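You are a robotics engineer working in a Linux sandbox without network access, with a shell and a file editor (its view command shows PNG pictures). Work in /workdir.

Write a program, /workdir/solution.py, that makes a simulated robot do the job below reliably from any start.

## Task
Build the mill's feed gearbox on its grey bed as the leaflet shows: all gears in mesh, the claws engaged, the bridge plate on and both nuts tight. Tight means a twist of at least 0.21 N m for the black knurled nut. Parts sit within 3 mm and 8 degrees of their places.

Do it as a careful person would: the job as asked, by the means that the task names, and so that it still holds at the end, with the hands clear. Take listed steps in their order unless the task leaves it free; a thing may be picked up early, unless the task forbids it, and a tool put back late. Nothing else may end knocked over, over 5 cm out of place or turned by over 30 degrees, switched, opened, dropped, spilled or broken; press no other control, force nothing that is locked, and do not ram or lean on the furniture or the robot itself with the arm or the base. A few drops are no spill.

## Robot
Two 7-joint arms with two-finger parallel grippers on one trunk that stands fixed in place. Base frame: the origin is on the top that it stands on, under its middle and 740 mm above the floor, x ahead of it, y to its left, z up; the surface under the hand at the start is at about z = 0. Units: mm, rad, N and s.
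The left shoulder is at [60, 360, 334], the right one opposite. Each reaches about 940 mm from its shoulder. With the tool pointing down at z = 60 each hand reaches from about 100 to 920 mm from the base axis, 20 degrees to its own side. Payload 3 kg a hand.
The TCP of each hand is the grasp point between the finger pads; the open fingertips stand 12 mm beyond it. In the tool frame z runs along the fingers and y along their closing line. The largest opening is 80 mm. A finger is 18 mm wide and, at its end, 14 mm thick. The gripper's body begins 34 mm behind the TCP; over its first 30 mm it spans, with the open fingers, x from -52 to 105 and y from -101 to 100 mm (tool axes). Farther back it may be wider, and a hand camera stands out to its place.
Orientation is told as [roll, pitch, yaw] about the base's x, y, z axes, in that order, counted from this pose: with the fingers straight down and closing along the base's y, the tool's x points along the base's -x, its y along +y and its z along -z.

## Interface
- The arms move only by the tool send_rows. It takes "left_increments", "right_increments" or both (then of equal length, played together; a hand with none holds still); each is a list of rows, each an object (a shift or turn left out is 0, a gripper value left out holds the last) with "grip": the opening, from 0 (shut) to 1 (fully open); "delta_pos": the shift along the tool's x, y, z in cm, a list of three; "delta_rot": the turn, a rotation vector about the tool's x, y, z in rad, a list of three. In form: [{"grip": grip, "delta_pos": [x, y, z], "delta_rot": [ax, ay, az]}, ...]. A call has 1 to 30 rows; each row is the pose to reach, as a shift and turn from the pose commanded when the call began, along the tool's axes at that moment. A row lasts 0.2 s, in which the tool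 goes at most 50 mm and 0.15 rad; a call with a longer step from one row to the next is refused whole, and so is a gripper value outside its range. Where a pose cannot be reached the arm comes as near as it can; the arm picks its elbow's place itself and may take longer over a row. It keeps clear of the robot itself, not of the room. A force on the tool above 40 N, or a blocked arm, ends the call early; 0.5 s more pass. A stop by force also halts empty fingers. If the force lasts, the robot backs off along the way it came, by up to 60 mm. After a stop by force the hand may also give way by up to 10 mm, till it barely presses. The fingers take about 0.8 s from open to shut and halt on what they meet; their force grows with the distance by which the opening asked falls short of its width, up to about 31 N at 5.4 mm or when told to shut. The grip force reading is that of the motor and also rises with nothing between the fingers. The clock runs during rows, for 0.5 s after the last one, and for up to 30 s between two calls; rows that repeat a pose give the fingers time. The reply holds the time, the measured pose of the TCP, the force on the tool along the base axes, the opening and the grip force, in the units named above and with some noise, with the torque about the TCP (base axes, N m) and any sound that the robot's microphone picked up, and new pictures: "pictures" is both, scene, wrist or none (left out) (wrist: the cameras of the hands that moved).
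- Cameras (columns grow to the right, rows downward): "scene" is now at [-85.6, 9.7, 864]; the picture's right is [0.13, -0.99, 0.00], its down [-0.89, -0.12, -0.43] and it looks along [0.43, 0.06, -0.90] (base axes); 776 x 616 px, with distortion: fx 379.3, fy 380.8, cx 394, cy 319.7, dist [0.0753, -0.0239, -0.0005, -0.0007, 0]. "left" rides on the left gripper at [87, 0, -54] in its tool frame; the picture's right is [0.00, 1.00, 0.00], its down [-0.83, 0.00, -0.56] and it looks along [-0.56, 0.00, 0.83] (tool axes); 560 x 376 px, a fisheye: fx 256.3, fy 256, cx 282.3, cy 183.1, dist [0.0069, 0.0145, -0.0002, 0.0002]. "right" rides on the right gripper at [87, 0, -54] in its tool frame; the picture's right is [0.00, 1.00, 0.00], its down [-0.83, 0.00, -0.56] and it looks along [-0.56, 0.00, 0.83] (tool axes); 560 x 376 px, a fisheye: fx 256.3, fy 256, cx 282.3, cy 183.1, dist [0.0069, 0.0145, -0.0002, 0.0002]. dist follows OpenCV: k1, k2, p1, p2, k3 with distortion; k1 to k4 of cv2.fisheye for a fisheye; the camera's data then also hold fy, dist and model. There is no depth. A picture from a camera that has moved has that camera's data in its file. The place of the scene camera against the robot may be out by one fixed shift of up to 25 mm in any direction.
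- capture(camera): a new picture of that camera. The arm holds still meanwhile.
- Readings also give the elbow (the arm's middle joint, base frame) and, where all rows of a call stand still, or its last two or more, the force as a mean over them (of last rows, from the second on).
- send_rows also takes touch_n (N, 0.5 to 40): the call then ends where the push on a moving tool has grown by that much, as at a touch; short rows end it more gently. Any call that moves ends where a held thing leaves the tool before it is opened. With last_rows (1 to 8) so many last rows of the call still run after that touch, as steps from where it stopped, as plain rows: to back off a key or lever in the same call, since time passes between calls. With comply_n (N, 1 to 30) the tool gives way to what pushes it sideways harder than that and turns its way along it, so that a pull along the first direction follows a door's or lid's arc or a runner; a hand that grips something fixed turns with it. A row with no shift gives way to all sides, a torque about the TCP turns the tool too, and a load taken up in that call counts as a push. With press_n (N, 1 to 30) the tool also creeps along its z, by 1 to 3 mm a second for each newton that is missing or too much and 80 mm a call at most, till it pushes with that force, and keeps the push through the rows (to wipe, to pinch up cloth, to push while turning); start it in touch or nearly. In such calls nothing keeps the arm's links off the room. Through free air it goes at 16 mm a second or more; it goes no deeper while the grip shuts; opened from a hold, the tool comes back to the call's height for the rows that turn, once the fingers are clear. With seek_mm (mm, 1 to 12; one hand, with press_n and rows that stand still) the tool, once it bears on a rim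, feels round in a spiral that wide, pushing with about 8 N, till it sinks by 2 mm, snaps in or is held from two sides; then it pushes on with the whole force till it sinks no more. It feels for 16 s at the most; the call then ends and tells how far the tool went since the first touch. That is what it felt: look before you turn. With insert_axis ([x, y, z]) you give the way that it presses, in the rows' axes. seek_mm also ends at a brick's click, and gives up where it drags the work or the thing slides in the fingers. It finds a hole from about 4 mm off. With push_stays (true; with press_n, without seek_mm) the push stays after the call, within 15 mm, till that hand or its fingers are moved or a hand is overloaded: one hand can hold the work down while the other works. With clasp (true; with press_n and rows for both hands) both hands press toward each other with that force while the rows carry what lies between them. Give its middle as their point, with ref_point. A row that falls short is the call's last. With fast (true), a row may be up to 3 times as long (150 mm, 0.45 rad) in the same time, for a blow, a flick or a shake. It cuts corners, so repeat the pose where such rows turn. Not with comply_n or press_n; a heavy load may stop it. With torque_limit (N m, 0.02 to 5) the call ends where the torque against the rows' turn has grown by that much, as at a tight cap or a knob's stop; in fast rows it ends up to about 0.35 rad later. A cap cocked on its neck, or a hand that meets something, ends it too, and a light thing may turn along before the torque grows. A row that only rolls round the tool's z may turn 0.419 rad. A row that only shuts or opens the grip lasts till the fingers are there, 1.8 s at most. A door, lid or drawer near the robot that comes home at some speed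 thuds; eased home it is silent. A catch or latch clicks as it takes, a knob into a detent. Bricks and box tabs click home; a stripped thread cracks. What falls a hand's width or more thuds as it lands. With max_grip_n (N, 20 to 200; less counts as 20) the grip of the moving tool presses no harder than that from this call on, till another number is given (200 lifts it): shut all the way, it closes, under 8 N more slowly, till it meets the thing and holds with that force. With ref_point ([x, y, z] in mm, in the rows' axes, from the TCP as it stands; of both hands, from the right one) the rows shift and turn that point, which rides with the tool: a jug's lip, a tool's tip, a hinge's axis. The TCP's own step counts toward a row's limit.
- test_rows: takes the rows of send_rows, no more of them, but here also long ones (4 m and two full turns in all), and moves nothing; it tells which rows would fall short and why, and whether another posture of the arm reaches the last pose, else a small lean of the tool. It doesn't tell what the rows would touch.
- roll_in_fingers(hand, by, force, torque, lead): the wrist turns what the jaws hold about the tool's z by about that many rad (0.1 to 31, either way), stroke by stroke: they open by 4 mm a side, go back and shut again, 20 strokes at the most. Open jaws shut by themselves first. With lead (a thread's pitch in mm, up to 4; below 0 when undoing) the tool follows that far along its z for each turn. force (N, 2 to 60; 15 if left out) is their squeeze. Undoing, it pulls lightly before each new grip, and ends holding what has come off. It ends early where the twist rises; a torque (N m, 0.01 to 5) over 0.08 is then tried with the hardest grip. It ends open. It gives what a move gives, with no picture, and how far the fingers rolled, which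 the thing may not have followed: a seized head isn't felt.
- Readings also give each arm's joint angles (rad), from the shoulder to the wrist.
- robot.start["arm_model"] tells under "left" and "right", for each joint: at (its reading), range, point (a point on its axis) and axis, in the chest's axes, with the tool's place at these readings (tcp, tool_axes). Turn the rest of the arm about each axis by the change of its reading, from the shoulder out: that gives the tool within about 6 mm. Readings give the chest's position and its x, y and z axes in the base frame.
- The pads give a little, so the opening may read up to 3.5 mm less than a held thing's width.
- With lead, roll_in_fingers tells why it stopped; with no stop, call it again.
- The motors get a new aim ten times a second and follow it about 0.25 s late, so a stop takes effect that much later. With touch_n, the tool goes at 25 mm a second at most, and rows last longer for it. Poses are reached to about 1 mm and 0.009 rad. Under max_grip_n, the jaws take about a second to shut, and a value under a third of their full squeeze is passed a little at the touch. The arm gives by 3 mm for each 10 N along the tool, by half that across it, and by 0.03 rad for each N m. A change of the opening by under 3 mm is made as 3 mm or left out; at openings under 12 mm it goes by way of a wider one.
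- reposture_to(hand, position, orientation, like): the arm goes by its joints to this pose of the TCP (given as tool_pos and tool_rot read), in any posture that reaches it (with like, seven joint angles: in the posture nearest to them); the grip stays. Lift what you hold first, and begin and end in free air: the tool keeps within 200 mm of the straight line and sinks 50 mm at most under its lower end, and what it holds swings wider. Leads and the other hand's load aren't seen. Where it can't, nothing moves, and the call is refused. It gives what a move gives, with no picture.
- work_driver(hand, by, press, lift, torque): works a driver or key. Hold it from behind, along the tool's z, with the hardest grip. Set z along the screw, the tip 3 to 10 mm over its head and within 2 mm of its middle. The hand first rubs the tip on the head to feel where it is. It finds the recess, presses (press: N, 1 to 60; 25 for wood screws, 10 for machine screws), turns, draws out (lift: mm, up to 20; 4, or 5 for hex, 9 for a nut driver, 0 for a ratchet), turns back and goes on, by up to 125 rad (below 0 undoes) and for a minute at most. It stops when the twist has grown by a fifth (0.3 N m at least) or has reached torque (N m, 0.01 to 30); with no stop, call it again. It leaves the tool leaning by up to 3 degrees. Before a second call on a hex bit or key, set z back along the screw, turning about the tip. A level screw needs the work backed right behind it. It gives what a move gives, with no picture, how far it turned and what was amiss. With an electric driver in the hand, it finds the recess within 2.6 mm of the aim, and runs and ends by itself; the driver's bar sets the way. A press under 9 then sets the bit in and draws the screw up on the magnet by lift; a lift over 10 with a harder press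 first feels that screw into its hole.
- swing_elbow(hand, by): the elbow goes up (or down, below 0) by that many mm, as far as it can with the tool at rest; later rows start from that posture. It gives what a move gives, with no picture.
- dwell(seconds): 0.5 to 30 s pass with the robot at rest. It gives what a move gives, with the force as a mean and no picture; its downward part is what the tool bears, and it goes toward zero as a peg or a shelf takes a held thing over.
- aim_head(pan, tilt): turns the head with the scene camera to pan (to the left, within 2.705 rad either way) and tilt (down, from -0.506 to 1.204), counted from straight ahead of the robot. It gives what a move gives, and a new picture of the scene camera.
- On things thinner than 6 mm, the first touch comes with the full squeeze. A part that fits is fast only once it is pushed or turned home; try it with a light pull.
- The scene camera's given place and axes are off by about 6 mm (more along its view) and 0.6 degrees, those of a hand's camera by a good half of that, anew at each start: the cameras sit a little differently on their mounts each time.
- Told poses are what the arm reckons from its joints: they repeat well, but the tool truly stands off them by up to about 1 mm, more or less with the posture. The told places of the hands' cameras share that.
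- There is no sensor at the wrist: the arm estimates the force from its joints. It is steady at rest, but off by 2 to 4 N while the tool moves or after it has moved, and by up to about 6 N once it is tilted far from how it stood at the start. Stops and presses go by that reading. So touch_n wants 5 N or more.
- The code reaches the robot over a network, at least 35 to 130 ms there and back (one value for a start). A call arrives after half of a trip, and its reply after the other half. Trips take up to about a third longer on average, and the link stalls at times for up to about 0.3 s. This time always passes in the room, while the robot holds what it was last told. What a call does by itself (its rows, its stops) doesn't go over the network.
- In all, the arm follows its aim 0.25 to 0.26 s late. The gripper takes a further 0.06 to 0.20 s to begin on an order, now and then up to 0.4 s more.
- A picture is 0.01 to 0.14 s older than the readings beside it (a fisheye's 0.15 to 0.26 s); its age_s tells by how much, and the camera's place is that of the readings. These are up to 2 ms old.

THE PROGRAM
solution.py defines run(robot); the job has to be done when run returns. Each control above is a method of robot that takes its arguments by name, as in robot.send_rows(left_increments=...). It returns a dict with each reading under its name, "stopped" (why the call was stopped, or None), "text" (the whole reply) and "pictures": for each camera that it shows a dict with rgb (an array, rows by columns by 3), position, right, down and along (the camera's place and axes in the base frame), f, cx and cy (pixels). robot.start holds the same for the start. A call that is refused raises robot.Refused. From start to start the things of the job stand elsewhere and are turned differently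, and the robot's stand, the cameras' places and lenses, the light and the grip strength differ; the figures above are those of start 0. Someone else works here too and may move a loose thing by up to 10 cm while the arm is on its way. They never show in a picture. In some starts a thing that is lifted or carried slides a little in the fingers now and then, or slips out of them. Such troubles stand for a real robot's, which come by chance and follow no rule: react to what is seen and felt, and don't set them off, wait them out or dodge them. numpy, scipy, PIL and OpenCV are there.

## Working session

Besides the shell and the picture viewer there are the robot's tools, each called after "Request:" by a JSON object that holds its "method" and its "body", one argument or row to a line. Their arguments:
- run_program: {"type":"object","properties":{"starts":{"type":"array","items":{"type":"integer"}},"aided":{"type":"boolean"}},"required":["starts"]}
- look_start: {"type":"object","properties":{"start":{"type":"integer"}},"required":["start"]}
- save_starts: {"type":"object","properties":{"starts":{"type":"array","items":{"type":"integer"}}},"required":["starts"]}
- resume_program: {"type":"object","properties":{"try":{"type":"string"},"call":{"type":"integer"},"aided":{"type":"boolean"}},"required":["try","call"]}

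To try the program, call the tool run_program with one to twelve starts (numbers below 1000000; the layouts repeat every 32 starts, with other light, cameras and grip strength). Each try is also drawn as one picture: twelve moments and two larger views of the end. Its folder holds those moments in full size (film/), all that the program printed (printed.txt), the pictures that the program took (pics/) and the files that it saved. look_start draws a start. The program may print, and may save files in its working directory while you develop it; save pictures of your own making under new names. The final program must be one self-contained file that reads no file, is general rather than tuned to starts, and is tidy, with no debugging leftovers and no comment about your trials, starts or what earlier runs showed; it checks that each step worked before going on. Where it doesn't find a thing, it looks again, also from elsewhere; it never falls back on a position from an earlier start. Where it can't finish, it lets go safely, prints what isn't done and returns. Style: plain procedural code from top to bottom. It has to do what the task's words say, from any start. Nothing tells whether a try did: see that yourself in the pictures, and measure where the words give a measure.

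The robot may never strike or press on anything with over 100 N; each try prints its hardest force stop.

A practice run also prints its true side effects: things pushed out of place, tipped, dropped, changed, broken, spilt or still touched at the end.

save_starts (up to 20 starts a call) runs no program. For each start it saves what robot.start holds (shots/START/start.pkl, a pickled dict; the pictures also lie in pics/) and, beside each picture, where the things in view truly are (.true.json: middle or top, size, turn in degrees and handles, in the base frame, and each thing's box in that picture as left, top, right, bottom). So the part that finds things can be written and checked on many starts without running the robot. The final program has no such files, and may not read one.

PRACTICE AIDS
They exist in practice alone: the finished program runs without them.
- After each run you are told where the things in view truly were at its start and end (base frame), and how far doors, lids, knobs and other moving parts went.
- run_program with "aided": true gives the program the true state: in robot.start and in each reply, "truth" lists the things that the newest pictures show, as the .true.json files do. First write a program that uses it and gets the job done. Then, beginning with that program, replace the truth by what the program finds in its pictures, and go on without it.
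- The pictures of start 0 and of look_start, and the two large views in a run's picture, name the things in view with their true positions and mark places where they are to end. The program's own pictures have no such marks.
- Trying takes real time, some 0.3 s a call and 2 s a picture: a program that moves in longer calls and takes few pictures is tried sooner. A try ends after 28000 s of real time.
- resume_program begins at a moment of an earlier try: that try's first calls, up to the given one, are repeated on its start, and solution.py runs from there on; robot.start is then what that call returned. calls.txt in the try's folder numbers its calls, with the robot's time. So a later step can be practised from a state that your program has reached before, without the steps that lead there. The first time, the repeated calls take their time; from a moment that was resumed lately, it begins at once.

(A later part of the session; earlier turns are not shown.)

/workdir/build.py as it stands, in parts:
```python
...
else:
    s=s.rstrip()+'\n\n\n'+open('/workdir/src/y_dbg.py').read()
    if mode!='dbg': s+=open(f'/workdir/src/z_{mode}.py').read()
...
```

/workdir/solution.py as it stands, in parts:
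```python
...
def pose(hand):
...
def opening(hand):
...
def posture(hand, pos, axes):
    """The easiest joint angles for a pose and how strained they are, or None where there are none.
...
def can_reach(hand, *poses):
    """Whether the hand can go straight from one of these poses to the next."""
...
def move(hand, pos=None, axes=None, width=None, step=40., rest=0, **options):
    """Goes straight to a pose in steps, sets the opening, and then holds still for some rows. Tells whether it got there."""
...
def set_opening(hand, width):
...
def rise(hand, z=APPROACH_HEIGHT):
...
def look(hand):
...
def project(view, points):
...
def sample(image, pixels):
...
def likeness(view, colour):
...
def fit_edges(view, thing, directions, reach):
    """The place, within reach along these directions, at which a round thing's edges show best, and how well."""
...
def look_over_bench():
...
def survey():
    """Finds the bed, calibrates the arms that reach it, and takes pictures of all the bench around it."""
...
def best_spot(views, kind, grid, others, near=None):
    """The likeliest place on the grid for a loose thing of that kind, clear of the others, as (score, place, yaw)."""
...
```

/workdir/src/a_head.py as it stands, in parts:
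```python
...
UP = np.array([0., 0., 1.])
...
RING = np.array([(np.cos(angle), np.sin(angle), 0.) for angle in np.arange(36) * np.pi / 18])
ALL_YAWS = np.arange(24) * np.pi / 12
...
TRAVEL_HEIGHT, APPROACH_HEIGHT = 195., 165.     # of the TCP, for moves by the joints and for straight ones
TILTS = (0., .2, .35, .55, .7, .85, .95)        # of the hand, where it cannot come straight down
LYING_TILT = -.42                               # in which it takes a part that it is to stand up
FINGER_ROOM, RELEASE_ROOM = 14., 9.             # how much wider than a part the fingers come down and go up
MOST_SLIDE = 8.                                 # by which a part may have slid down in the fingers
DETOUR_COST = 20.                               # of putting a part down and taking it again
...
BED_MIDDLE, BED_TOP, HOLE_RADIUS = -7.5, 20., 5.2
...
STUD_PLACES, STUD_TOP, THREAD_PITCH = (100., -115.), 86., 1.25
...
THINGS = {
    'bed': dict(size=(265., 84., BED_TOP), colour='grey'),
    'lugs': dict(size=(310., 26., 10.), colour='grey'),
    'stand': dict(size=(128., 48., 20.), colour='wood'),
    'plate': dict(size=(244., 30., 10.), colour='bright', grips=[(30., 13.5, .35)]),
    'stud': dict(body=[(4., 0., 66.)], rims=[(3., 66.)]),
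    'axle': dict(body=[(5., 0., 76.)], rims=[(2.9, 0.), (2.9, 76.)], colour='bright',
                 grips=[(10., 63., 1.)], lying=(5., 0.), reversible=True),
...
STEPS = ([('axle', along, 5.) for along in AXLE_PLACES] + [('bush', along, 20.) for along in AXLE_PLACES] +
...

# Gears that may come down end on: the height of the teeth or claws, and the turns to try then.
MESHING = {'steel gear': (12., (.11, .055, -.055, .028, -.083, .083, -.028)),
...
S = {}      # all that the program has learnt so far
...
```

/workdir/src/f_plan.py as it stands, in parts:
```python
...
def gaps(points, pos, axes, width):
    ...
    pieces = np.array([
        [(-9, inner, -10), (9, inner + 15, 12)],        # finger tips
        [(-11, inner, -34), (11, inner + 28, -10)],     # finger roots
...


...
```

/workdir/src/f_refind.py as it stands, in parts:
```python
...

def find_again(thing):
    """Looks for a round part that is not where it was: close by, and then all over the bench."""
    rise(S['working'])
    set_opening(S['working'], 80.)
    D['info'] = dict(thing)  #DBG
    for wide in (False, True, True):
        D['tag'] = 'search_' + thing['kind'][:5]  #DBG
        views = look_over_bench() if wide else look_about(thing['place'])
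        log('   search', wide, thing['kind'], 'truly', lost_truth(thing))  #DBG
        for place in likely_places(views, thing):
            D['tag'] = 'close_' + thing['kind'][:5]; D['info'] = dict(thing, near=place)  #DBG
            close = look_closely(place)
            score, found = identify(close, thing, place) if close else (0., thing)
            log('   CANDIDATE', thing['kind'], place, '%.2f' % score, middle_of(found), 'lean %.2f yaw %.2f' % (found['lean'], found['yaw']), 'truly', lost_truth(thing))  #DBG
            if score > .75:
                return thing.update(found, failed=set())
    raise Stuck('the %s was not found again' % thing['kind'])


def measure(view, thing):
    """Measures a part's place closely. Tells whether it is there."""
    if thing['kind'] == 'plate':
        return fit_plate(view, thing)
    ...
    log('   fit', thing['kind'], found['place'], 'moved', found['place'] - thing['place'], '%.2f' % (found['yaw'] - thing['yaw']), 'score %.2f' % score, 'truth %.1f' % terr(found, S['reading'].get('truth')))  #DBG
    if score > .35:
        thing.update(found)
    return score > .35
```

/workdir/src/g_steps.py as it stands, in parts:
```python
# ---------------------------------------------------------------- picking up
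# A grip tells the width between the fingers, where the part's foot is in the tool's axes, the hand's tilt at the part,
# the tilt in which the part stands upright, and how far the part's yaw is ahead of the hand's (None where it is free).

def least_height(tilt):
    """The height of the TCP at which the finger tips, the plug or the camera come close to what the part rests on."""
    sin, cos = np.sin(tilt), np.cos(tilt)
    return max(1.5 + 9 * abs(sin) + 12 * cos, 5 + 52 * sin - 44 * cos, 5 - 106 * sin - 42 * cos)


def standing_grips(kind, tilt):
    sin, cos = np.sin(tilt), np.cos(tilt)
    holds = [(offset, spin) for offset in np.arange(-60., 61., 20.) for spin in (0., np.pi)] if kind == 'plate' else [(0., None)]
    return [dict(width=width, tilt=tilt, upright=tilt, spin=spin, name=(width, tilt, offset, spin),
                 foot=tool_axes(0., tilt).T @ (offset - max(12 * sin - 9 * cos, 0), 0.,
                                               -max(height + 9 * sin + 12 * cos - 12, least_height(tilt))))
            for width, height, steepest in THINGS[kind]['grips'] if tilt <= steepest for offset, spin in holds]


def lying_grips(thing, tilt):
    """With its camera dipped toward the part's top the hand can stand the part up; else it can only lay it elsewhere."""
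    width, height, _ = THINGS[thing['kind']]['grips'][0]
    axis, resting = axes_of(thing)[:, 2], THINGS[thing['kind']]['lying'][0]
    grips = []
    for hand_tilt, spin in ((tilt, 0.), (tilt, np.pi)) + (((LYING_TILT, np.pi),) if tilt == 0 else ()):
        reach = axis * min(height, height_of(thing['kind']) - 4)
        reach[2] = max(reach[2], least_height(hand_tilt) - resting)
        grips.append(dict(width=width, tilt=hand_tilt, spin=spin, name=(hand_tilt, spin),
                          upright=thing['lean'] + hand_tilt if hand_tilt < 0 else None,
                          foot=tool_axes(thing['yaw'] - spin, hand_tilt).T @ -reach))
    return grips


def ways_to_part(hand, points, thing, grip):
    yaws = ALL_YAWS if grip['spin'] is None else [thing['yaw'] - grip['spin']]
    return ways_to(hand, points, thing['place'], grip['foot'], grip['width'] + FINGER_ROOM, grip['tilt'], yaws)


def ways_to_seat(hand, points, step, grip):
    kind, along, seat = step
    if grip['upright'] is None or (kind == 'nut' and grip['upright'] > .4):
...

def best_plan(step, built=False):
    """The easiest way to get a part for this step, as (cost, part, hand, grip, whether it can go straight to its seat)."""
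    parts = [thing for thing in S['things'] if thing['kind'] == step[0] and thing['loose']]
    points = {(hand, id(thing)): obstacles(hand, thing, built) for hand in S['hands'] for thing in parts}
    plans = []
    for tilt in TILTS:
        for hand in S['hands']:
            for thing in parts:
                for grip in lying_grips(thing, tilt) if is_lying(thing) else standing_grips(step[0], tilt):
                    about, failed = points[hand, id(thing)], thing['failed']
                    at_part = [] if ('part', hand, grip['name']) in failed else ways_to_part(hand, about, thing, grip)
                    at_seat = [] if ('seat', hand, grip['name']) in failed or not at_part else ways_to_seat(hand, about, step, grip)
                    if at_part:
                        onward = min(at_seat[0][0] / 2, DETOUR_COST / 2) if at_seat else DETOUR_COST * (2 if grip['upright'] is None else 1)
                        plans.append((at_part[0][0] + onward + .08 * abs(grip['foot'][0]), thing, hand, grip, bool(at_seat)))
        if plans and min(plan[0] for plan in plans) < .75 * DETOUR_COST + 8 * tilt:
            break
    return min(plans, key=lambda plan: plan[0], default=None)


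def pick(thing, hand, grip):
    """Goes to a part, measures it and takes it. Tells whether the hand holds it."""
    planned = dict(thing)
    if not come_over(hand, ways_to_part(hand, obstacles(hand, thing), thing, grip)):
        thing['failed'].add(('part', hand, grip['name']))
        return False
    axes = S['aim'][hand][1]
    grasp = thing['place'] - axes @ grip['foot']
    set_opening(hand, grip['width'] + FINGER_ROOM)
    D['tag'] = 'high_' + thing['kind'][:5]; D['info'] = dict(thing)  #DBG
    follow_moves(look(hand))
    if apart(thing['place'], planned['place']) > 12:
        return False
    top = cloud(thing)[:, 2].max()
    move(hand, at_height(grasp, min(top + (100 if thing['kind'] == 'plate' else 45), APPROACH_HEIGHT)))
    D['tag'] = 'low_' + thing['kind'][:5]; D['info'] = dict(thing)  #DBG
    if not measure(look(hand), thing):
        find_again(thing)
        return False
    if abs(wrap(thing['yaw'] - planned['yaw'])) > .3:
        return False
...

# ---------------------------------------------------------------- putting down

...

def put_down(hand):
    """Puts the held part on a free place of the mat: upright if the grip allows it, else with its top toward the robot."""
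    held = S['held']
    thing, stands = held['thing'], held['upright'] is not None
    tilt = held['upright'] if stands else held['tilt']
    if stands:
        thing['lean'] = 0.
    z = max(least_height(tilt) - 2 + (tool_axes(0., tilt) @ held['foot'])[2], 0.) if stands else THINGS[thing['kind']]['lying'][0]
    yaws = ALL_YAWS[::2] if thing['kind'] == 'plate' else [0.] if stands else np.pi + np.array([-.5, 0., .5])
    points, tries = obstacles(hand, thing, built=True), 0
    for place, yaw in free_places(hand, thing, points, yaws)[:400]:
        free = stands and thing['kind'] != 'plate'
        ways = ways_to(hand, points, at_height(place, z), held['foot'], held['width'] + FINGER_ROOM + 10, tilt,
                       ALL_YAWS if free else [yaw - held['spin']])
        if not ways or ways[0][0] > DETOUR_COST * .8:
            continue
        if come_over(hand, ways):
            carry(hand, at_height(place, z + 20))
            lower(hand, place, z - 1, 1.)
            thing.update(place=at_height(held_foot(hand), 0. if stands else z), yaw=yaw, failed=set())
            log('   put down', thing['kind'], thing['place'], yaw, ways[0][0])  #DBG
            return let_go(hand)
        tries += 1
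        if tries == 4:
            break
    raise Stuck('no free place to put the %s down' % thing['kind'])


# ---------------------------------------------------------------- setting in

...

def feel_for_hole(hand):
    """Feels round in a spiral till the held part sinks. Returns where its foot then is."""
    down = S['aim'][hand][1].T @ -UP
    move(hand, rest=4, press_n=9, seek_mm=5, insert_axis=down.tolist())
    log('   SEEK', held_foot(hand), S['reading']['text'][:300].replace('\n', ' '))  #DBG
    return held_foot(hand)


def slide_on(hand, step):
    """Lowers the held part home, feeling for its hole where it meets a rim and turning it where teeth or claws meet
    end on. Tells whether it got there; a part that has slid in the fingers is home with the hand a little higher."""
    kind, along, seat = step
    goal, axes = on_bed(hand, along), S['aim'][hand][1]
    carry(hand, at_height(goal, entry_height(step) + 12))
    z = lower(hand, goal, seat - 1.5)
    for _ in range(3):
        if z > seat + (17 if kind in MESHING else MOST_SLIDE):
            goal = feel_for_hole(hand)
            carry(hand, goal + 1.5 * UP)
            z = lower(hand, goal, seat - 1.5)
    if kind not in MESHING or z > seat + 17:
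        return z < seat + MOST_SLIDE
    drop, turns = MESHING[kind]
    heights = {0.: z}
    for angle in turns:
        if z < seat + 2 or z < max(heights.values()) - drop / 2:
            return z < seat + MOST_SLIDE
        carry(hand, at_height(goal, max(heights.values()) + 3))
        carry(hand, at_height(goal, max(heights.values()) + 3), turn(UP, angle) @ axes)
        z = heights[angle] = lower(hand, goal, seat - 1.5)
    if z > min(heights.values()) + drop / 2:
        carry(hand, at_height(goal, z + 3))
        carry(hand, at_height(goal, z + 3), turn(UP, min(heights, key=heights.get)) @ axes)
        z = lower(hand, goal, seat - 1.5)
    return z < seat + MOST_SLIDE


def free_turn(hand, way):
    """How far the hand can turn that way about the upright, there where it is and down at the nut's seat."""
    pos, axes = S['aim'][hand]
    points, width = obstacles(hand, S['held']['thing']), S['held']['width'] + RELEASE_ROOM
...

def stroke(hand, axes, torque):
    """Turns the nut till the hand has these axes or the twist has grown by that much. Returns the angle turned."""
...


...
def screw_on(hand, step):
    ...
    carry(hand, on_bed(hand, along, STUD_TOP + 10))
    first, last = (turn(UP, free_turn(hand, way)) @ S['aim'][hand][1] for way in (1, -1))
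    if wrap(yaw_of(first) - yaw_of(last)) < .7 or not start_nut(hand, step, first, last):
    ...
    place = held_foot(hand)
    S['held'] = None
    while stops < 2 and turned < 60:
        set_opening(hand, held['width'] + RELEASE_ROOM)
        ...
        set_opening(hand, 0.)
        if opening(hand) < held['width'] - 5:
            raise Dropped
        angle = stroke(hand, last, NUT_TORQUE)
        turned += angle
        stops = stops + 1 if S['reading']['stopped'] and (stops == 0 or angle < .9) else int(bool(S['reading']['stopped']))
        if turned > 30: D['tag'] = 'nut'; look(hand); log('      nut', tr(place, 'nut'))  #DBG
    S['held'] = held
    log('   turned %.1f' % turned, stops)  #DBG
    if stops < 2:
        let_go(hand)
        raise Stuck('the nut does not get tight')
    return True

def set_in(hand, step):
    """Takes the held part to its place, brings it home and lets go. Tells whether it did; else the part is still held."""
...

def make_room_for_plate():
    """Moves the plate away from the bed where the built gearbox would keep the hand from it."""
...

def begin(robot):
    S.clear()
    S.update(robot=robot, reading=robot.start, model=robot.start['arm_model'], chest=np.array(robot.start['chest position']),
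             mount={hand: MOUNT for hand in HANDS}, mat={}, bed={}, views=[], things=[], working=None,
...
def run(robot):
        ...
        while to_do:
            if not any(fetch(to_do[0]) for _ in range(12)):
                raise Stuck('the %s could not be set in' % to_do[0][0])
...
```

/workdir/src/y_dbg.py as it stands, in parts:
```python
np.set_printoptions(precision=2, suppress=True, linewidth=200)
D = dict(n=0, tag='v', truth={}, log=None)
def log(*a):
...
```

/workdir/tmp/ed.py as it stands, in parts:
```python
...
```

```bash
cd /workdir && grep -B3 "SLID axle" runs/032_start70/log.txt | cut -c1-140; cat > tmp/c.py <<'E'
exec(open('/workdir/tmp/lv.py').read())
from collections import defaultdict
log=lambda *a:None
R=defaultdict(list)
for f in sorted(glob.glob(sys.argv[1]+'/v*_low*.pkl')):
    v=lv(f); d=v['d']; S['things']=d['things']; k=d['info']['kind']
    if k=='plate': continue
    th=[t for t in d['things'] if t['kind']==k and np.allclose(t['place'],d['info']['place'])][0]
    fit,s=fit_attitude(v,th)
    fl=shape_scores(v,*evidence_of(v,th),fit,np.zeros((1,3)))[0]
    if k=='axle': R[k].append((fl,s,0,0)); continue
    sc,best=identify([v],th,th['place'])
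    R[k].append((fl,s,sc,best['lean']))
for k in sorted(R):
    a=np.array(R[k]); print(k,len(a),'filled',np.sort(a[:,0])[[0,1,len(a)//2]],'edges',np.sort(a[:,1])[[0,1,len(a)//2]],'ident',np.sort(a[:,2])[[0,1,len(a)//2]],'wrong',a[a[:,3]>0,3])
E
python3 tmp/c.py 'runs/03[12]*'
```

```text
('axle', -52.5, 5.0) left (10.0, 0.7, 0.0, None) [212.85 325.64   6.  ] cost 11.4 True t 208.9
   fit axle [215.25 326.24   6.  ] moved [2.4 0.6 0. ] score 0.66 truth 1.3
   grip axle left width 9.1 [-0.16  0.28  0.22]
   SLID axle [-2.55 -0.4   0.2 ] tilt 0 width 0.0
axle 21 filled [0.   0.01 0.08] edges [0.54 0.57 0.74] ident [0. 0. 0.] wrong []
black gear 7 filled [0.4  0.43 0.5 ] edges [0.62 0.67 0.7 ] ident [0.88 0.92 0.95] wrong []
brass gear 8 filled [0.65 0.65 0.66] edges [0.8  0.81 0.83] ident [1.21 1.24 1.26] wrong []
bush 21 filled [0.43 0.46 0.62] edges [0.88 0.94 0.96] ident [1.21 1.25 1.4 ] wrong []
cream gear 10 filled [0.74 0.75 0.79] edges [0.6  0.65 0.66] ident [1.13 1.13 1.19] wrong []
nut 9 filled [0.   0.42 0.76] edges [0.16 0.76 0.8 ] ident [-0.12  0.93  1.17] wrong []
pillar 14 filled [0.48 0.62 0.69] edges [0.72 0.73 0.8 ] ident [1.02 1.11 1.19] wrong []
spacer 7 filled [0.24 0.35 0.39] edges [0.75 0.8  0.82] ident [0.75 0.79 0.83] wrong []
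steel gear 10 filled [0.62 0.64 0.65] edges [0.57 0.58 0.6 ] ident [0.94 0.95 1.03] wrong []
```

```bash
cd /workdir && python3 - <<'E'
exec(open('tmp/ed.py').read())
between('g_steps.py','# ---------------------------------------------------------------- picking up','def best_plan','''# ---------------------------------------------------------------- picking up
# A grip tells the part's width and the fingers' opening, the hand's tilt, where the part's foot is in the tool's axes,
# how far the part's yaw is ahead of the hand's, and the hand's tilt and the part's lean when it is put down again.

def least_height(tilt):
    """The height of the TCP at which the finger tips, the plug or the camera come close to what the part rests on."""
    sin, cos = np.sin(tilt), np.cos(tilt)
    return max(1.5 + 9 * abs(sin) + 12 * cos, 5 + 52 * sin - 44 * cos, 5 - 106 * sin - 42 * cos)


def standing_grips(thing, tilt):
    """Tilted fingers reach as far down as straight ones. The plate can be taken anywhere near its middle."""
    sin, cos = np.sin(tilt), np.cos(tilt)
    holds = [(offset, spin) for offset in np.arange(-60., 61., 20.) for spin in (0., np.pi)] if thing['kind'] == 'plate' else [(0., 0.)]
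    return [dict(width=width, tilt=tilt, spin=spin, later=(tilt, 0.),
                 foot=tool_axes(0., tilt).T @ (offset - max(12 * sin - 9 * cos, 0), 0.,
                                               -max(height + 9 * sin + 12 * cos - 12, least_height(tilt))))
            for width, height, steepest in THINGS[thing['kind']]['grips'] if tilt <= steepest for offset, spin in holds]


def lying_grips(thing, tilt):
    """With its camera dipped toward the part's top the hand can stand the part up; else it can only lay it elsewhere."""
    shape, lean = THINGS[thing['kind']], thing['lean']
    width, height, _ = max(shape['grips'])
    holds = [(tilt, spin, (tilt, lean)) for spin in (0., np.pi)]
    if tilt == 0:
        holds += [(dip, np.pi, (lean + dip, 0.)) for dip in DIPS]
    grips = []
    for hand_tilt, spin, later in holds:
        reach = axes_of(thing)[:, 2] * min(height, height_of(thing['kind']) - 4)
        lift = max(least_height(hand_tilt) - shape['lying'][0] - reach[2], max(shell(thing['kind']))[0] - 28, 0)
        if lift < 11 + 2 * abs(hand_tilt):
            grips.append(dict(width=width, tilt=hand_tilt, spin=spin, later=later,
                              foot=tool_axes(thing['yaw'] - spin, hand_tilt).T @ -(reach + lift * UP)))
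    return grips


def upturned_grips(thing, tilt):
    """A steeply tilted hand can tip a part that is upside down onto its side; else it can only put it elsewhere."""
    radius, bottom, top = max(shell(thing['kind']))
    height = height_of(thing['kind'])
    foot = (-max(12 * np.sin(tilt) - 9 * np.cos(tilt), 0), 0., height - max(height - (bottom + top) / 2 + 3, least_height(tilt)))
    return [dict(width=2 * radius - .5, tilt=tilt, spin=0., foot=tool_axes(0., tilt).T @ foot,
                 later=(tilt - TIPPING_ANGLE, np.pi / 2) if tilt > .8 else (tilt, np.pi))]


def grips_for(thing, tilt):
    """All grips in that tilt; where the hand cannot choose its yaw, also with barely opened fingers for narrow gaps."""
    grips = (lying_grips if is_lying(thing) else upturned_grips if thing['lean'] else standing_grips)(thing, tilt)
    rooms = (FINGER_ROOM, NARROW_ROOM) if has_direction(thing) else (FINGER_ROOM,)
    return [dict(grip, opening=grip['width'] + room, name=(grip['tilt'], grip['spin'], grip['width'] + room, round(grip['foot'][0])))
            for grip in grips for room in rooms]


def has_direction(thing):
    return thing['kind'] == 'plate' or is_lying(thing)


def ways_to_part(hand, points, thing, grip):
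    yaws = [thing['yaw'] - grip['spin']] if has_direction(thing) else ALL_YAWS
    return ways_to(hand, points, thing['place'], grip['foot'], grip['opening'], grip['tilt'], yaws)


def ways_to_seat(hand, points, step, grip):
    (kind, along, seat), (tilt, lean) = step, grip['later']
    if lean or (tilt > .4 and kind == 'nut'):
        return []
    yaws = [S['bed'][hand][2] - grip['spin']] if kind == 'plate' else ALL_YAWS
    return ways_to(hand, points, on_bed(hand, along, seat), grip['foot'], grip['width'] + RELEASE_ROOM, tilt, yaws)


''')
between('g_steps.py','def best_plan','# ---------------------------------------------------------------- putting down','''def best_plan(step, built=False):
    """The easiest way to get a part for this step, as (cost, part, hand, grip, whether it can go straight to its seat)."""
    choices = [(hand, thing, obstacles(hand, thing, built)) for hand in S['hands']
               for thing in S['things'] if thing['kind'] == step[0] and thing['loose']]
    plans = []
    for tilt in TILTS:
        for hand, thing, points in choices:
            for grip in grips_for(thing, tilt):
                at_part = [] if ('part', hand, grip['name']) in thing['failed'] else ways_to_part(hand, points, thing, grip)
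                if at_part:
                    at_seat = [] if ('seat', hand, grip['name']) in thing['failed'] else ways_to_seat(hand, points, step, grip)
                    cost = at_part[0][0] + .08 * abs(grip['foot'][0]) + 6 * (grip['opening'] < grip['width'] + FINGER_ROOM)
                    cost += min(at_seat[0][0], DETOUR_COST) / 2 if at_seat else DETOUR_COST * (1 + grip['later'][1])
                    plans.append((cost + 5 * len(thing['failed']), thing, hand, grip, bool(at_seat)))
        if plans and min(plan[0] for plan in plans) < .75 * DETOUR_COST + 8 * tilt:
            break
    return min(plans, key=lambda plan: plan[0], default=None)


def close_on(hand, grasp, top, grip):
    """Lowers the open fingers round a part, a little to one side where they touch something, and shuts them."""
    for shift in (0., .9, -.9, 1.8, -1.8):
        goal = grasp + shift * S['aim'][hand][1][:, 1]
        move(hand, at_height(goal, max(top + 17, BED_TOP + 16, grasp[2] + 4)))
        arrived = move(hand, goal, step=3., touch_n=8) or pose(hand)[0][2] < grasp[2] + 2
        if not arrived: log('   TOUCHED', shift, pose(hand)[0] - grasp, S['reading']['stopped'])  #DBG
        if arrived:
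            set_opening(hand, 0.)
            log('   grip', hand, 'width', opening(hand), pose(hand)[0] - grasp)  #DBG
            return grip['width'] - 5 < opening(hand) < grip['width'] + 2.5
        move(hand, at_height(pose(hand)[0], pose(hand)[0][2] + 4))
    return False


def pick(thing, hand, grip):
    """Goes to a part, measures it and takes it. Tells whether the hand holds it."""
    planned = dict(thing)
    if not come_over(hand, ways_to_part(hand, obstacles(hand, thing), thing, grip)):
        thing['failed'].add(('part', hand, grip['name']))
        return False
    set_opening(hand, grip['opening'])
    D['tag'] = 'high_' + thing['kind'][:5]; D['info'] = dict(thing)  #DBG
    follow_moves(look(hand))
    if apart(thing['place'], planned['place']) > 12:
        return False
    top = cloud(thing)[:, 2].max()
    rise(hand, min(top + (100 if thing['kind'] == 'plate' else 45), APPROACH_HEIGHT))
    D['tag'] = 'low_' + thing['kind'][:5]; D['info'] = dict(thing)  #DBG
    if not measure(look(hand), thing):
        find_again(thing)
        return False
    if abs(wrap(thing['yaw'] - planned['yaw'])) > .3:
        return False
    axes = turn(UP, thing['yaw'] - planned['yaw']) @ S['aim'][hand][1]
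    grasp = thing['place'] - axes @ grip['foot']
    move(hand, at_height(grasp, S['aim'][hand][0][2]), axes)
    if close_on(hand, grasp, top, grip):
        pos, axes = pose(hand)
        S['held'] = dict(grip, thing=thing, hand=hand, width=opening(hand), foot=axes.T @ (thing['place'] - pos) * (1, 0, 1))
    else:
        log('   PICK FAILED', pose(hand)[0] - grasp, S['reading']['stopped'], opening(hand))  #DBG
        thing['failed'].add(('part', hand, grip['name']))
        set_opening(hand, grip['opening'])
    rise(hand)
    return bool(S['held'])


''')
between('g_steps.py','def put_down','# ---------------------------------------------------------------- setting in','''def put_down(hand):
    """Puts the held part on a free place of the mat; one that is to lie points toward the robot or across."""
    held = S['held']
    thing, (tilt, lean) = held['thing'], held['later']
    resting = dict(thing, lean=lean)
    rest = posed(thing, np.zeros(3), 0., lean)['place'][2] if lean else 0.
    z = max(least_height(tilt) - 2 + (tool_axes(0., tilt) @ held['foot'])[2], rest)
    yaws = ALL_YAWS[::2] if thing['kind'] == 'plate' else np.pi + np.arange(-1.3, 1.4, .65) if is_lying(resting) else [0.]
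    points, tries = obstacles(hand, thing, built=True), 0
    for place, yaw in free_places(hand, resting, points, yaws)[:400]:
        ways = ways_to(hand, points, at_height(place, z), held['foot'], held['width'] + FINGER_ROOM + 10, tilt,
                       [yaw - held['spin']] if has_direction(resting) else ALL_YAWS)
        if not ways or ways[0][0] > DETOUR_COST:
            continue
        if come_over(hand, ways):
            carry(hand, at_height(place, z + 20))
            lower(hand, place, z - (3 if z == rest else 0), 1.)
            thing.update(place=at_height(held_foot(hand), rest), yaw=yaw, lean=lean, failed=set())
            log('   put down', thing['kind'], thing['place'], 'yaw %.2f lean %.2f cost %.1f' % (yaw, lean, ways[0][0]), 'z', z)  #DBG
            return let_go(hand)
        tries += 1
        if tries == 4:
            break
    raise Stuck('no free place to put the %s down' % thing['kind'])


''')
between('g_steps.py','def feel_for_hole','def stroke','''def feel_for_hole(hand):
    """Feels round in a spiral till the held part sinks. Returns where its foot then is."""
    down = S['aim'][hand][1].T @ -UP
    move(hand, rest=4, press_n=9, seek_mm=4, insert_axis=down.tolist())
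    log('   SEEK', held_foot(hand), S['reading']['t'], S['reading']['stopped'])  #DBG
    return held_foot(hand)


def can_turn(hand, points, foot, axes):
    """Whether the hand has room and a posture with the held part's foot there and these axes."""
    pos = foot - axes @ S['held']['foot']
    return bool(posture(hand, pos, axes)) and gaps(points, pos, axes, S['held']['width'] + RELEASE_ROOM).min() > 0


def slide_on(hand, step):
    """Lowers the held part home, feeling for its hole where it meets a rim and turning it where teeth or claws meet
    end on. Returns how far above its seat the part seems to have stopped."""
    kind, along, seat = step
    goal, axes, points = on_bed(hand, along, seat), S['aim'][hand][1], obstacles(hand, S['held']['thing'])
    end_on, angles = TURNS.get(kind, (0., ()))
    turns = [turn(UP, angle) @ axes for angle in angles if can_turn(hand, points, goal, turn(UP, angle) @ axes)]
    carry(hand, at_height(goal, entry_height(step) + 12))
    z, felt_at = lower(hand, goal, seat - 1.5), []
    while z > seat + 2:
        vain = sum(abs(height - z) < 2 for height in felt_at)
        may_feel = vain < (1 if z < seat + MOST_SLIDE else 2) and len(felt_at) < 5
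        if turns and (abs(z - seat - end_on) < 1.3 or vain or not may_feel):
            carry(hand, at_height(goal, z + 3))
            carry(hand, at_height(goal, z + 3), turns.pop(0))
        elif may_feel:
            felt_at.append(z)
            goal = feel_for_hole(hand)
            carry(hand, goal + UP)
        else:
            break
        z = lower(hand, goal, seat - 1.5)
    return z - seat


def free_turn(hand, step, way):
    """How far the hand can turn that way about the upright with a nut."""
    pos, axes = S['aim'][hand]
    points, angles = obstacles(hand, S['held']['thing']), []
    for angle in way * np.arange(.25, 1.51, .25):
        if not can_turn(hand, points, on_bed(hand, *step[1:]), turn(UP, angle) @ axes):
            break
        angles.append(angle)
    while angles and not can_reach(hand, *[(pos, turn(UP, angle) @ axes) for angle in angles]):
        angles.pop()
    return angles[-1] if angles else 0.


''')
edit('g_steps.py',("free_turn(hand, way)) @","free_turn(hand, step, way)) @"),
("        if turned > 30: D['tag'] = 'nut'; look(hand); log('      nut', tr(place, 'nut'))  #DBG\n",""))
between('g_steps.py','def set_in','def make_room_for_plate','''def height_on_pin(hand, thing, step):
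    """Looks at a step's pin from close by. Returns the height of the part's foot on it, or None if it is not there."""
    kind, along, seat = step
    middle, reach = (seat + entry_height(step)) / 2, (entry_height(step) - seat) / 2 + 2
    over = on_bed(hand, along, max(seat + height_of(kind) + 35, STUD_TOP + 30))
    if not come_over(hand, ways_to(hand, obstacles(hand, thing), over, np.zeros(3), 80., .2, ALL_YAWS)):
        return None
    move(hand, over, width=80., rest=2)
    D['tag'] = 'pin_' + kind[:5]; D['info'] = dict(thing)  #DBG
    view = look(hand)
    trial = dict(thing, place=on_bed(hand, along, middle), yaw=0., lean=0.)
    trial['place'], score = fit_edges(view, trial, [UP], reach)
    inner, outer, top = THINGS[kind]['face']
    face = sample(likeness(view, THINGS[kind]['colour']), project(view, trial['place'] + top * UP + (inner + outer) / 2 * RING))
    log('   ON PIN', kind, trial['place'], '%.2f %.2f' % (score, face.mean()), tr(over, kind))  #DBG
    return trial['place'][2] if score > .45 and face.mean() > .1 else None


def settle(hand, thing, step):
    """Looks whether a part that may be on its pin is home. If it sits too high or is gone, it is to be taken again."""
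    kind, along, seat = step
    z = height_on_pin(hand, thing, step)
    if z is None:
        find_again(thing)
    else:
        thing.update(place=on_bed(hand, along, z), lean=0., loose=z > seat + 2.5, failed=set())


def set_in(hand, step):
    """Takes the held part to its place, brings it home and lets go. Where it can't, the part is still held."""
    held, (kind, along, seat) = S['held'], step
    thing = held['thing']
    if not come_over(hand, ways_to_seat(hand, obstacles(hand, thing), step, held)):
        return
    if D['aided']: D['tag'] = 'held_' + step[0][:5]; D['info'] = dict(S['held']); look(hand); held_error(hand)  #DBG
    excess = (0. if screw_on(hand, step) else np.inf) if kind == 'nut' else slide_on(hand, step)
    if excess > MOST_SLIDE:
        return rise(hand)
    let_go(hand)
    thing.update(place=on_bed(hand, along, seat), yaw=S['bed'][hand][2], lean=0., loose=False)
    if excess > 2 and kind not in ('axle', 'plate'):
        settle(hand, thing, step)


# ---------------------------------------------------------------- the job

def fetch(step, aside=False):
    """Makes one try at a step's part: it goes to its seat, or to a handier place. Tells whether the step is done."""
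    plan = best_plan(step)
    if plan is None:
        return plan_afresh(step)
    cost, thing, hand, grip, direct = plan
    log(step, hand, grip['name'], thing['place'], 'lean %.2f' % thing['lean'], 'cost %.1f' % cost, direct, 't', S['reading']['t'])  #DBG
    fallen = thing['lean'] > 0
    try:
        if pick(thing, hand, grip) and direct and not aside:
            set_in(hand, step)
        if S['held']:
            put_down(hand)
            if fallen:
                find_again(thing)
    except Dropped:
        foot, S['held'] = held_foot(hand), None
        log('DROPPED', thing['kind'], foot, S['reading']['t'], S['reading']['stopped'])  #DBG
        thing.update(place=at_height(foot, 0.), lean=0., failed=set())
        set_opening(hand, grip['width'] + RELEASE_ROOM)
        rise(hand)
        if apart(foot, on_bed(hand, step[1])) < 25 and thing['kind'] != 'plate':
            settle(hand, thing, step)
        else:
            find_again(thing)
    return not thing['loose']


def plan_afresh(step):
    """Forgets the grips that failed on this step's parts, to try them once more."""
    parts = [thing for thing in S['things'] if thing['kind'] == step[0] and thing['failed']]
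    if not parts:
        raise Stuck('no way to take the ' + step[0])
    for thing in parts:
        thing['failed'] = set()
    return False


''')
edit('g_steps.py',
("""    S['held'] = None
    while stops""","""    while stops"""),
("""        if opening(hand) < held['width'] - 5:
            raise Dropped
""",""),
("    S['held'] = held\n",""),
("""    if stops < 2:
        let_go(hand)
""","""    if stops < 2 or turned < 25:
        let_go(hand)
"""),
("    rise(hand, min(top + (100 if thing['kind'] == 'plate' else 45), APPROACH_HEIGHT))","    move(hand, at_height(S['aim'][hand][0], min(top + (100 if thing['kind'] == 'plate' else 45), APPROACH_HEIGHT)))"),
("    begin(robot)\n    to_do","    begin(robot)\n    D['aided'] = 'truth' in robot.start and D['held']  #DBG\n    to_do"),
("for _ in range(12)):","for _ in range(16)):"),
)
between('a_head.py','# Gears that may come down end on','S = {}','''# Parts that may have to be turned to go home: how high they stand when teeth or claws meet end on, and the turns to try.
TURNS = {'steel gear': (12., (.11, .055, -.055, .028, -.083, .083, -.028)),
         'cream gear': (12., (.12, .06, -.06, .03, -.09, .09, -.03)),
         'brass gear': (5., (.7, -.7, .35, -.35, 1.05, -1.05)),
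         'plate': (0., (.012, -.012, .024, -.024))}

''')
edit('a_head.py',
("LYING_TILT = -.42                               # in which it takes a part that it is to stand up\n","DIPS = (-.42, -.55)                             # tilts in which it takes a lying part to stand it up\nTIPPING_ANGLE = 1.45                            # by which it tips a part that is upside down\n"),
("FINGER_ROOM, RELEASE_ROOM = 14., 9.             # how much wider than a part the fingers come down and go up","FINGER_ROOM, NARROW_ROOM = 14., 2.              # how much wider than a part the fingers come down\nRELEASE_ROOM = 9.                               # and go up"),
("rims=[(2.9, 0.), (2.9, 76.)], colour='bright',","rims=[(2.9, 0.), (2.9, 76.)], colour='bright', face=(0., 3., 76.),"))
edit('f_plan.py',("(9, inner + 15, 12)","(9, inner + 14, 12)"))
between('f_refind.py','def find_again','def measure','''def find_again(thing):
    """Looks for a part that is not as it was: at its last place, close by, and then all over the bench."""
    rise(S['working'])
    set_opening(S['working'], 80.)
    for stage in range(4):
        D['tag'] = 'search_' + thing['kind'][:5]; D['info'] = dict(thing)  #DBG
        views = [] if stage == 0 else look_about(thing['place']) if stage == 1 else look_over_bench()
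        if thing['kind'] == 'plate':
            if views and find_plate(views, thing):
                return
            continue
        for place in likely_places(views, thing) if views else [at_height(middle_of(thing), 0.)]:
            D['tag'] = 'close_' + thing['kind'][:5]; D['info'] = dict(thing, near=place)  #DBG
            close = look_closely(place)
            score, found = identify(close, thing, place) if close else (0., thing)
            log('   CANDIDATE', stage, thing['kind'], place, '%.2f' % score, middle_of(found), 'lean %.2f yaw %.2f' % (found['lean'], found['yaw']), 'truly', lost_truth(thing))  #DBG
            if score > .6 and apart(middle_of(found), place) < 29:
                return thing.update(found, failed=set())
    raise Stuck('the %s was not found again' % thing['kind'])


''')
edit('f_refind.py',("def find_again",'''def find_plate(views, plate):
    score, place, yaw = best_spot(views, 'plate', floor_grid(plate['place'], 260, 260, 2.), others_than(plate))
    log('   PLATE', score, place, yaw, lost_truth(plate))  #DBG
    if score > .4:
        plate.update(place=place, yaw=yaw, failed=set())
    return score > .4


def find_again'''))
between('f_refind.py',"    if score > .35:\n",None,'''    if score < .4 or (thing['place'][2] == 0 and identify([view], thing, thing['place'])[1]['lean']):
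        return False
    thing.update(found)
    return True


''')
edit('y_dbg.py',("log=None)","log=None, held=False, aided=False)"))
E
python3 build.py dbg
cat > tmp/mock.py <<'E'
import sys,pickle,time
exec(open('/workdir/solution.py').read())
log=print
def load(path):
    S.clear(); S.update(pickle.load(open(path,'rb'))); S['reading']={}; S['views']=[]
def show(p): return p and ('%.1f'%p[0],p[2],p[3]['name'],'later',np.array(p[3]['later']),p[4])
E
cat > tmp/a.py <<'E'
exec(open('/workdir/tmp/mock.py').read())
for r in (68,69):
    load(f'runs/032_start{r}/survey.state'); t=time.time()
    print(r,show(best_plan(STEPS[13])),show(best_plan(STEPS[13],True)),time.time()-t)
load('runs/032_start70/step8.state')
for kind,st in (('spacer',8),('brass gear',9),('cream gear',10),('pillar',11),('nut',14)):
    ths=[t for t in S['things'] if t['kind']==kind]; th=ths[0]
    for o in ths[1:]: o['loose']=False
    old=dict(th)
    for yaw,lean in ((3.,np.pi/2),(0.3,np.pi/2),(1.5,np.pi/2),(0,np.pi)):
        th.update(posed(th,np.array([450.,-200,0]),yaw,lean)); t=time.time(); print(kind,yaw,'%.2f'%lean,show(best_plan(STEPS[st])),'%.1f'%(time.time()-t))
    th.update(old)
load('runs/032_start70/survey.state')
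for kind,st in (('axle',0),('bush',3),('black gear',6)):
    ths=[t for t in S['things'] if t['kind']==kind]; th=ths[0]
    for o in ths[1:]: o['loose']=False
    old=dict(th)
    for yaw,lean in ((3.,np.pi/2-THINGS[kind]['lying'][1]),(0.3,np.pi/2-THINGS[kind]['lying'][1]),(0,np.pi)):
        th.update(posed(th,np.array([450.,-200,0]),yaw,lean)); t=time.time(); print(kind,yaw,'%.2f'%lean,show(best_plan(STEPS[st])),'%.1f'%(time.time()-t))
    th.update(old)
E
python3 tmp/a.py
```

```text
1549 lines
68 ('20.0', 'right', (0.0, 0.0, 32.0, 0), 'later', array([0., 0.]), True) None 1.3653318881988525
69 ('19.5', 'right', (0.0, 0.0, 32.0, 0), 'later', array([0., 0.]), True) None 1.4285106658935547
spacer 3.0 1.57 ('24.6', 'right', (-0.42, 3.141592653589793, 38.0, -16), 'later', array([1.15, 0.  ]), False) 0.4
spacer 0.3 1.57 ('53.9', 'right', (0.0, 0.0, 38.0, 19), 'later', array([0.  , 1.57]), False) 0.2
spacer 1.5 1.57 ('54.9', 'right', (0.0, 0.0, 38.0, 19), 'later', array([0.  , 1.57]), False) 0.2
spacer 0 3.14 ('58.4', 'right', (0.85, 0.0, 38.1, 7), 'later', array([-0.6 ,  1.57]), False) 0.5
brass gear 3.0 1.57 ('24.6', 'right', (-0.42, 3.141592653589793, 58.0, -17), 'later', array([1.15, 0.  ]), False) 0.5
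brass gear 0.3 1.57 ('53.8', 'right', (0.0, 0.0, 58.0, 19), 'later', array([0.  , 1.57]), False) 0.2
brass gear 1.5 1.57 ('54.1', 'right', (0.0, 0.0, 58.0, 19), 'later', array([0.  , 1.57]), False) 0.2
brass gear 0 3.14 ('58.4', 'right', (0.85, 0.0, 58.5, 8), 'later', array([-0.6 ,  1.57]), False) 0.5
cream gear 3.0 1.57 ('23.7', 'right', (-0.42, 3.141592653589793, 83.0, -9), 'later', array([1.15, 0.  ]), False) 0.5
cream gear 0.3 1.57 ('53.2', 'right', (0.0, 0.0, 83.0, 13), 'later', array([0.  , 1.57]), False) 0.2
cream gear 1.5 1.57 ('25.0', 'left', (-0.42, 3.141592653589793, 83.0, -9), 'later', array([1.15, 0.  ]), False) 0.5
cream gear 0 3.14 ('57.7', 'right', (0.85, 0.0, 83.5, 4), 'later', array([-0.6 ,  1.57]), False) 0.4
pillar 3.0 1.57 ('12.0', 'right', (-0.42, 3.141592653589793, 34.0, -36), 'later', array([1.15, 0.  ]), True) 0.2
pillar 0.3 1.57 ('55.8', 'right', (0.0, 0.0, 34.0, 42), 'later', array([0.  , 1.57]), False) 0.2
pillar 1.5 1.57 ('56.8', 'right', (0.0, 0.0, 34.0, 42), 'later', array([0.  , 1.57]), False) 0.2
pillar 0 3.14 ('59.0', 'right', (0.85, 0.0, 33.9, 18), 'later', array([-0.6 ,  1.57]), False) 0.4
nut 3.0 1.57 ('24.3', 'right', (-0.42, 3.141592653589793, 43.0, -11), 'later', array([1.15, 0.  ]), False) 0.2
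nut 0.3 1.57 ('53.4', 'right', (0.0, 0.0, 43.0, 13), 'later', array([0.  , 1.57]), False) 0.2
nut 1.5 1.57 ('54.1', 'right', (0.0, 0.0, 43.0, 13), 'later', array([0.  , 1.57]), False) 0.2
nut 0 3.14 ('58.0', 'right', (0.85, 0.0, 43.1, 3), 'later', array([-0.6 ,  1.57]), False) 0.4
axle 3.0 1.57 ('57.5', 'right', (0.0, 3.141592653589793, 24.0, -63), 'later', array([0.  , 1.57]), False) 0.1
axle 0.3 1.57 ('57.5', 'right', (0.0, 0.0, 24.0, 63), 'later', array([0.  , 1.57]), False) 0.1
axle 0 3.14 ('59.5', 'right', (0.85, 0.0, 23.5, 28), 'later', array([-0.6 ,  1.57]), False) 0.4
bush 3.0 1.67 ('57.9', 'right', (0.0, 3.141592653589793, 30.0, -42), 'later', array([0.  , 1.67]), False) 0.1
bush 0.3 1.67 ('57.8', 'right', (0.0, 0.0, 30.0, 42), 'later', array([0.  , 1.67]), False) 0.1
bush 0 3.14 ('57.1', 'right', (0.85, 0.0, 38.3, 1), 'later', array([-0.6 ,  1.57]), False) 0.4
black gear 3.0 1.81 ('22.9', 'right', (-0.42, 3.141592653589793, 38.0, -36), 'later', array([1.39, 0.  ]), True) 0.3
black gear 0.3 1.81 ('60.2', 'right', (0.0, 0.0, 38.0, 37), 'later', array([0.  , 1.81]), False) 0.2
black gear 0 3.14 ('57.6', 'right', (0.85, 0.0, 53.5, 4), 'later', array([-0.6 ,  1.57]), False) 0.4
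```

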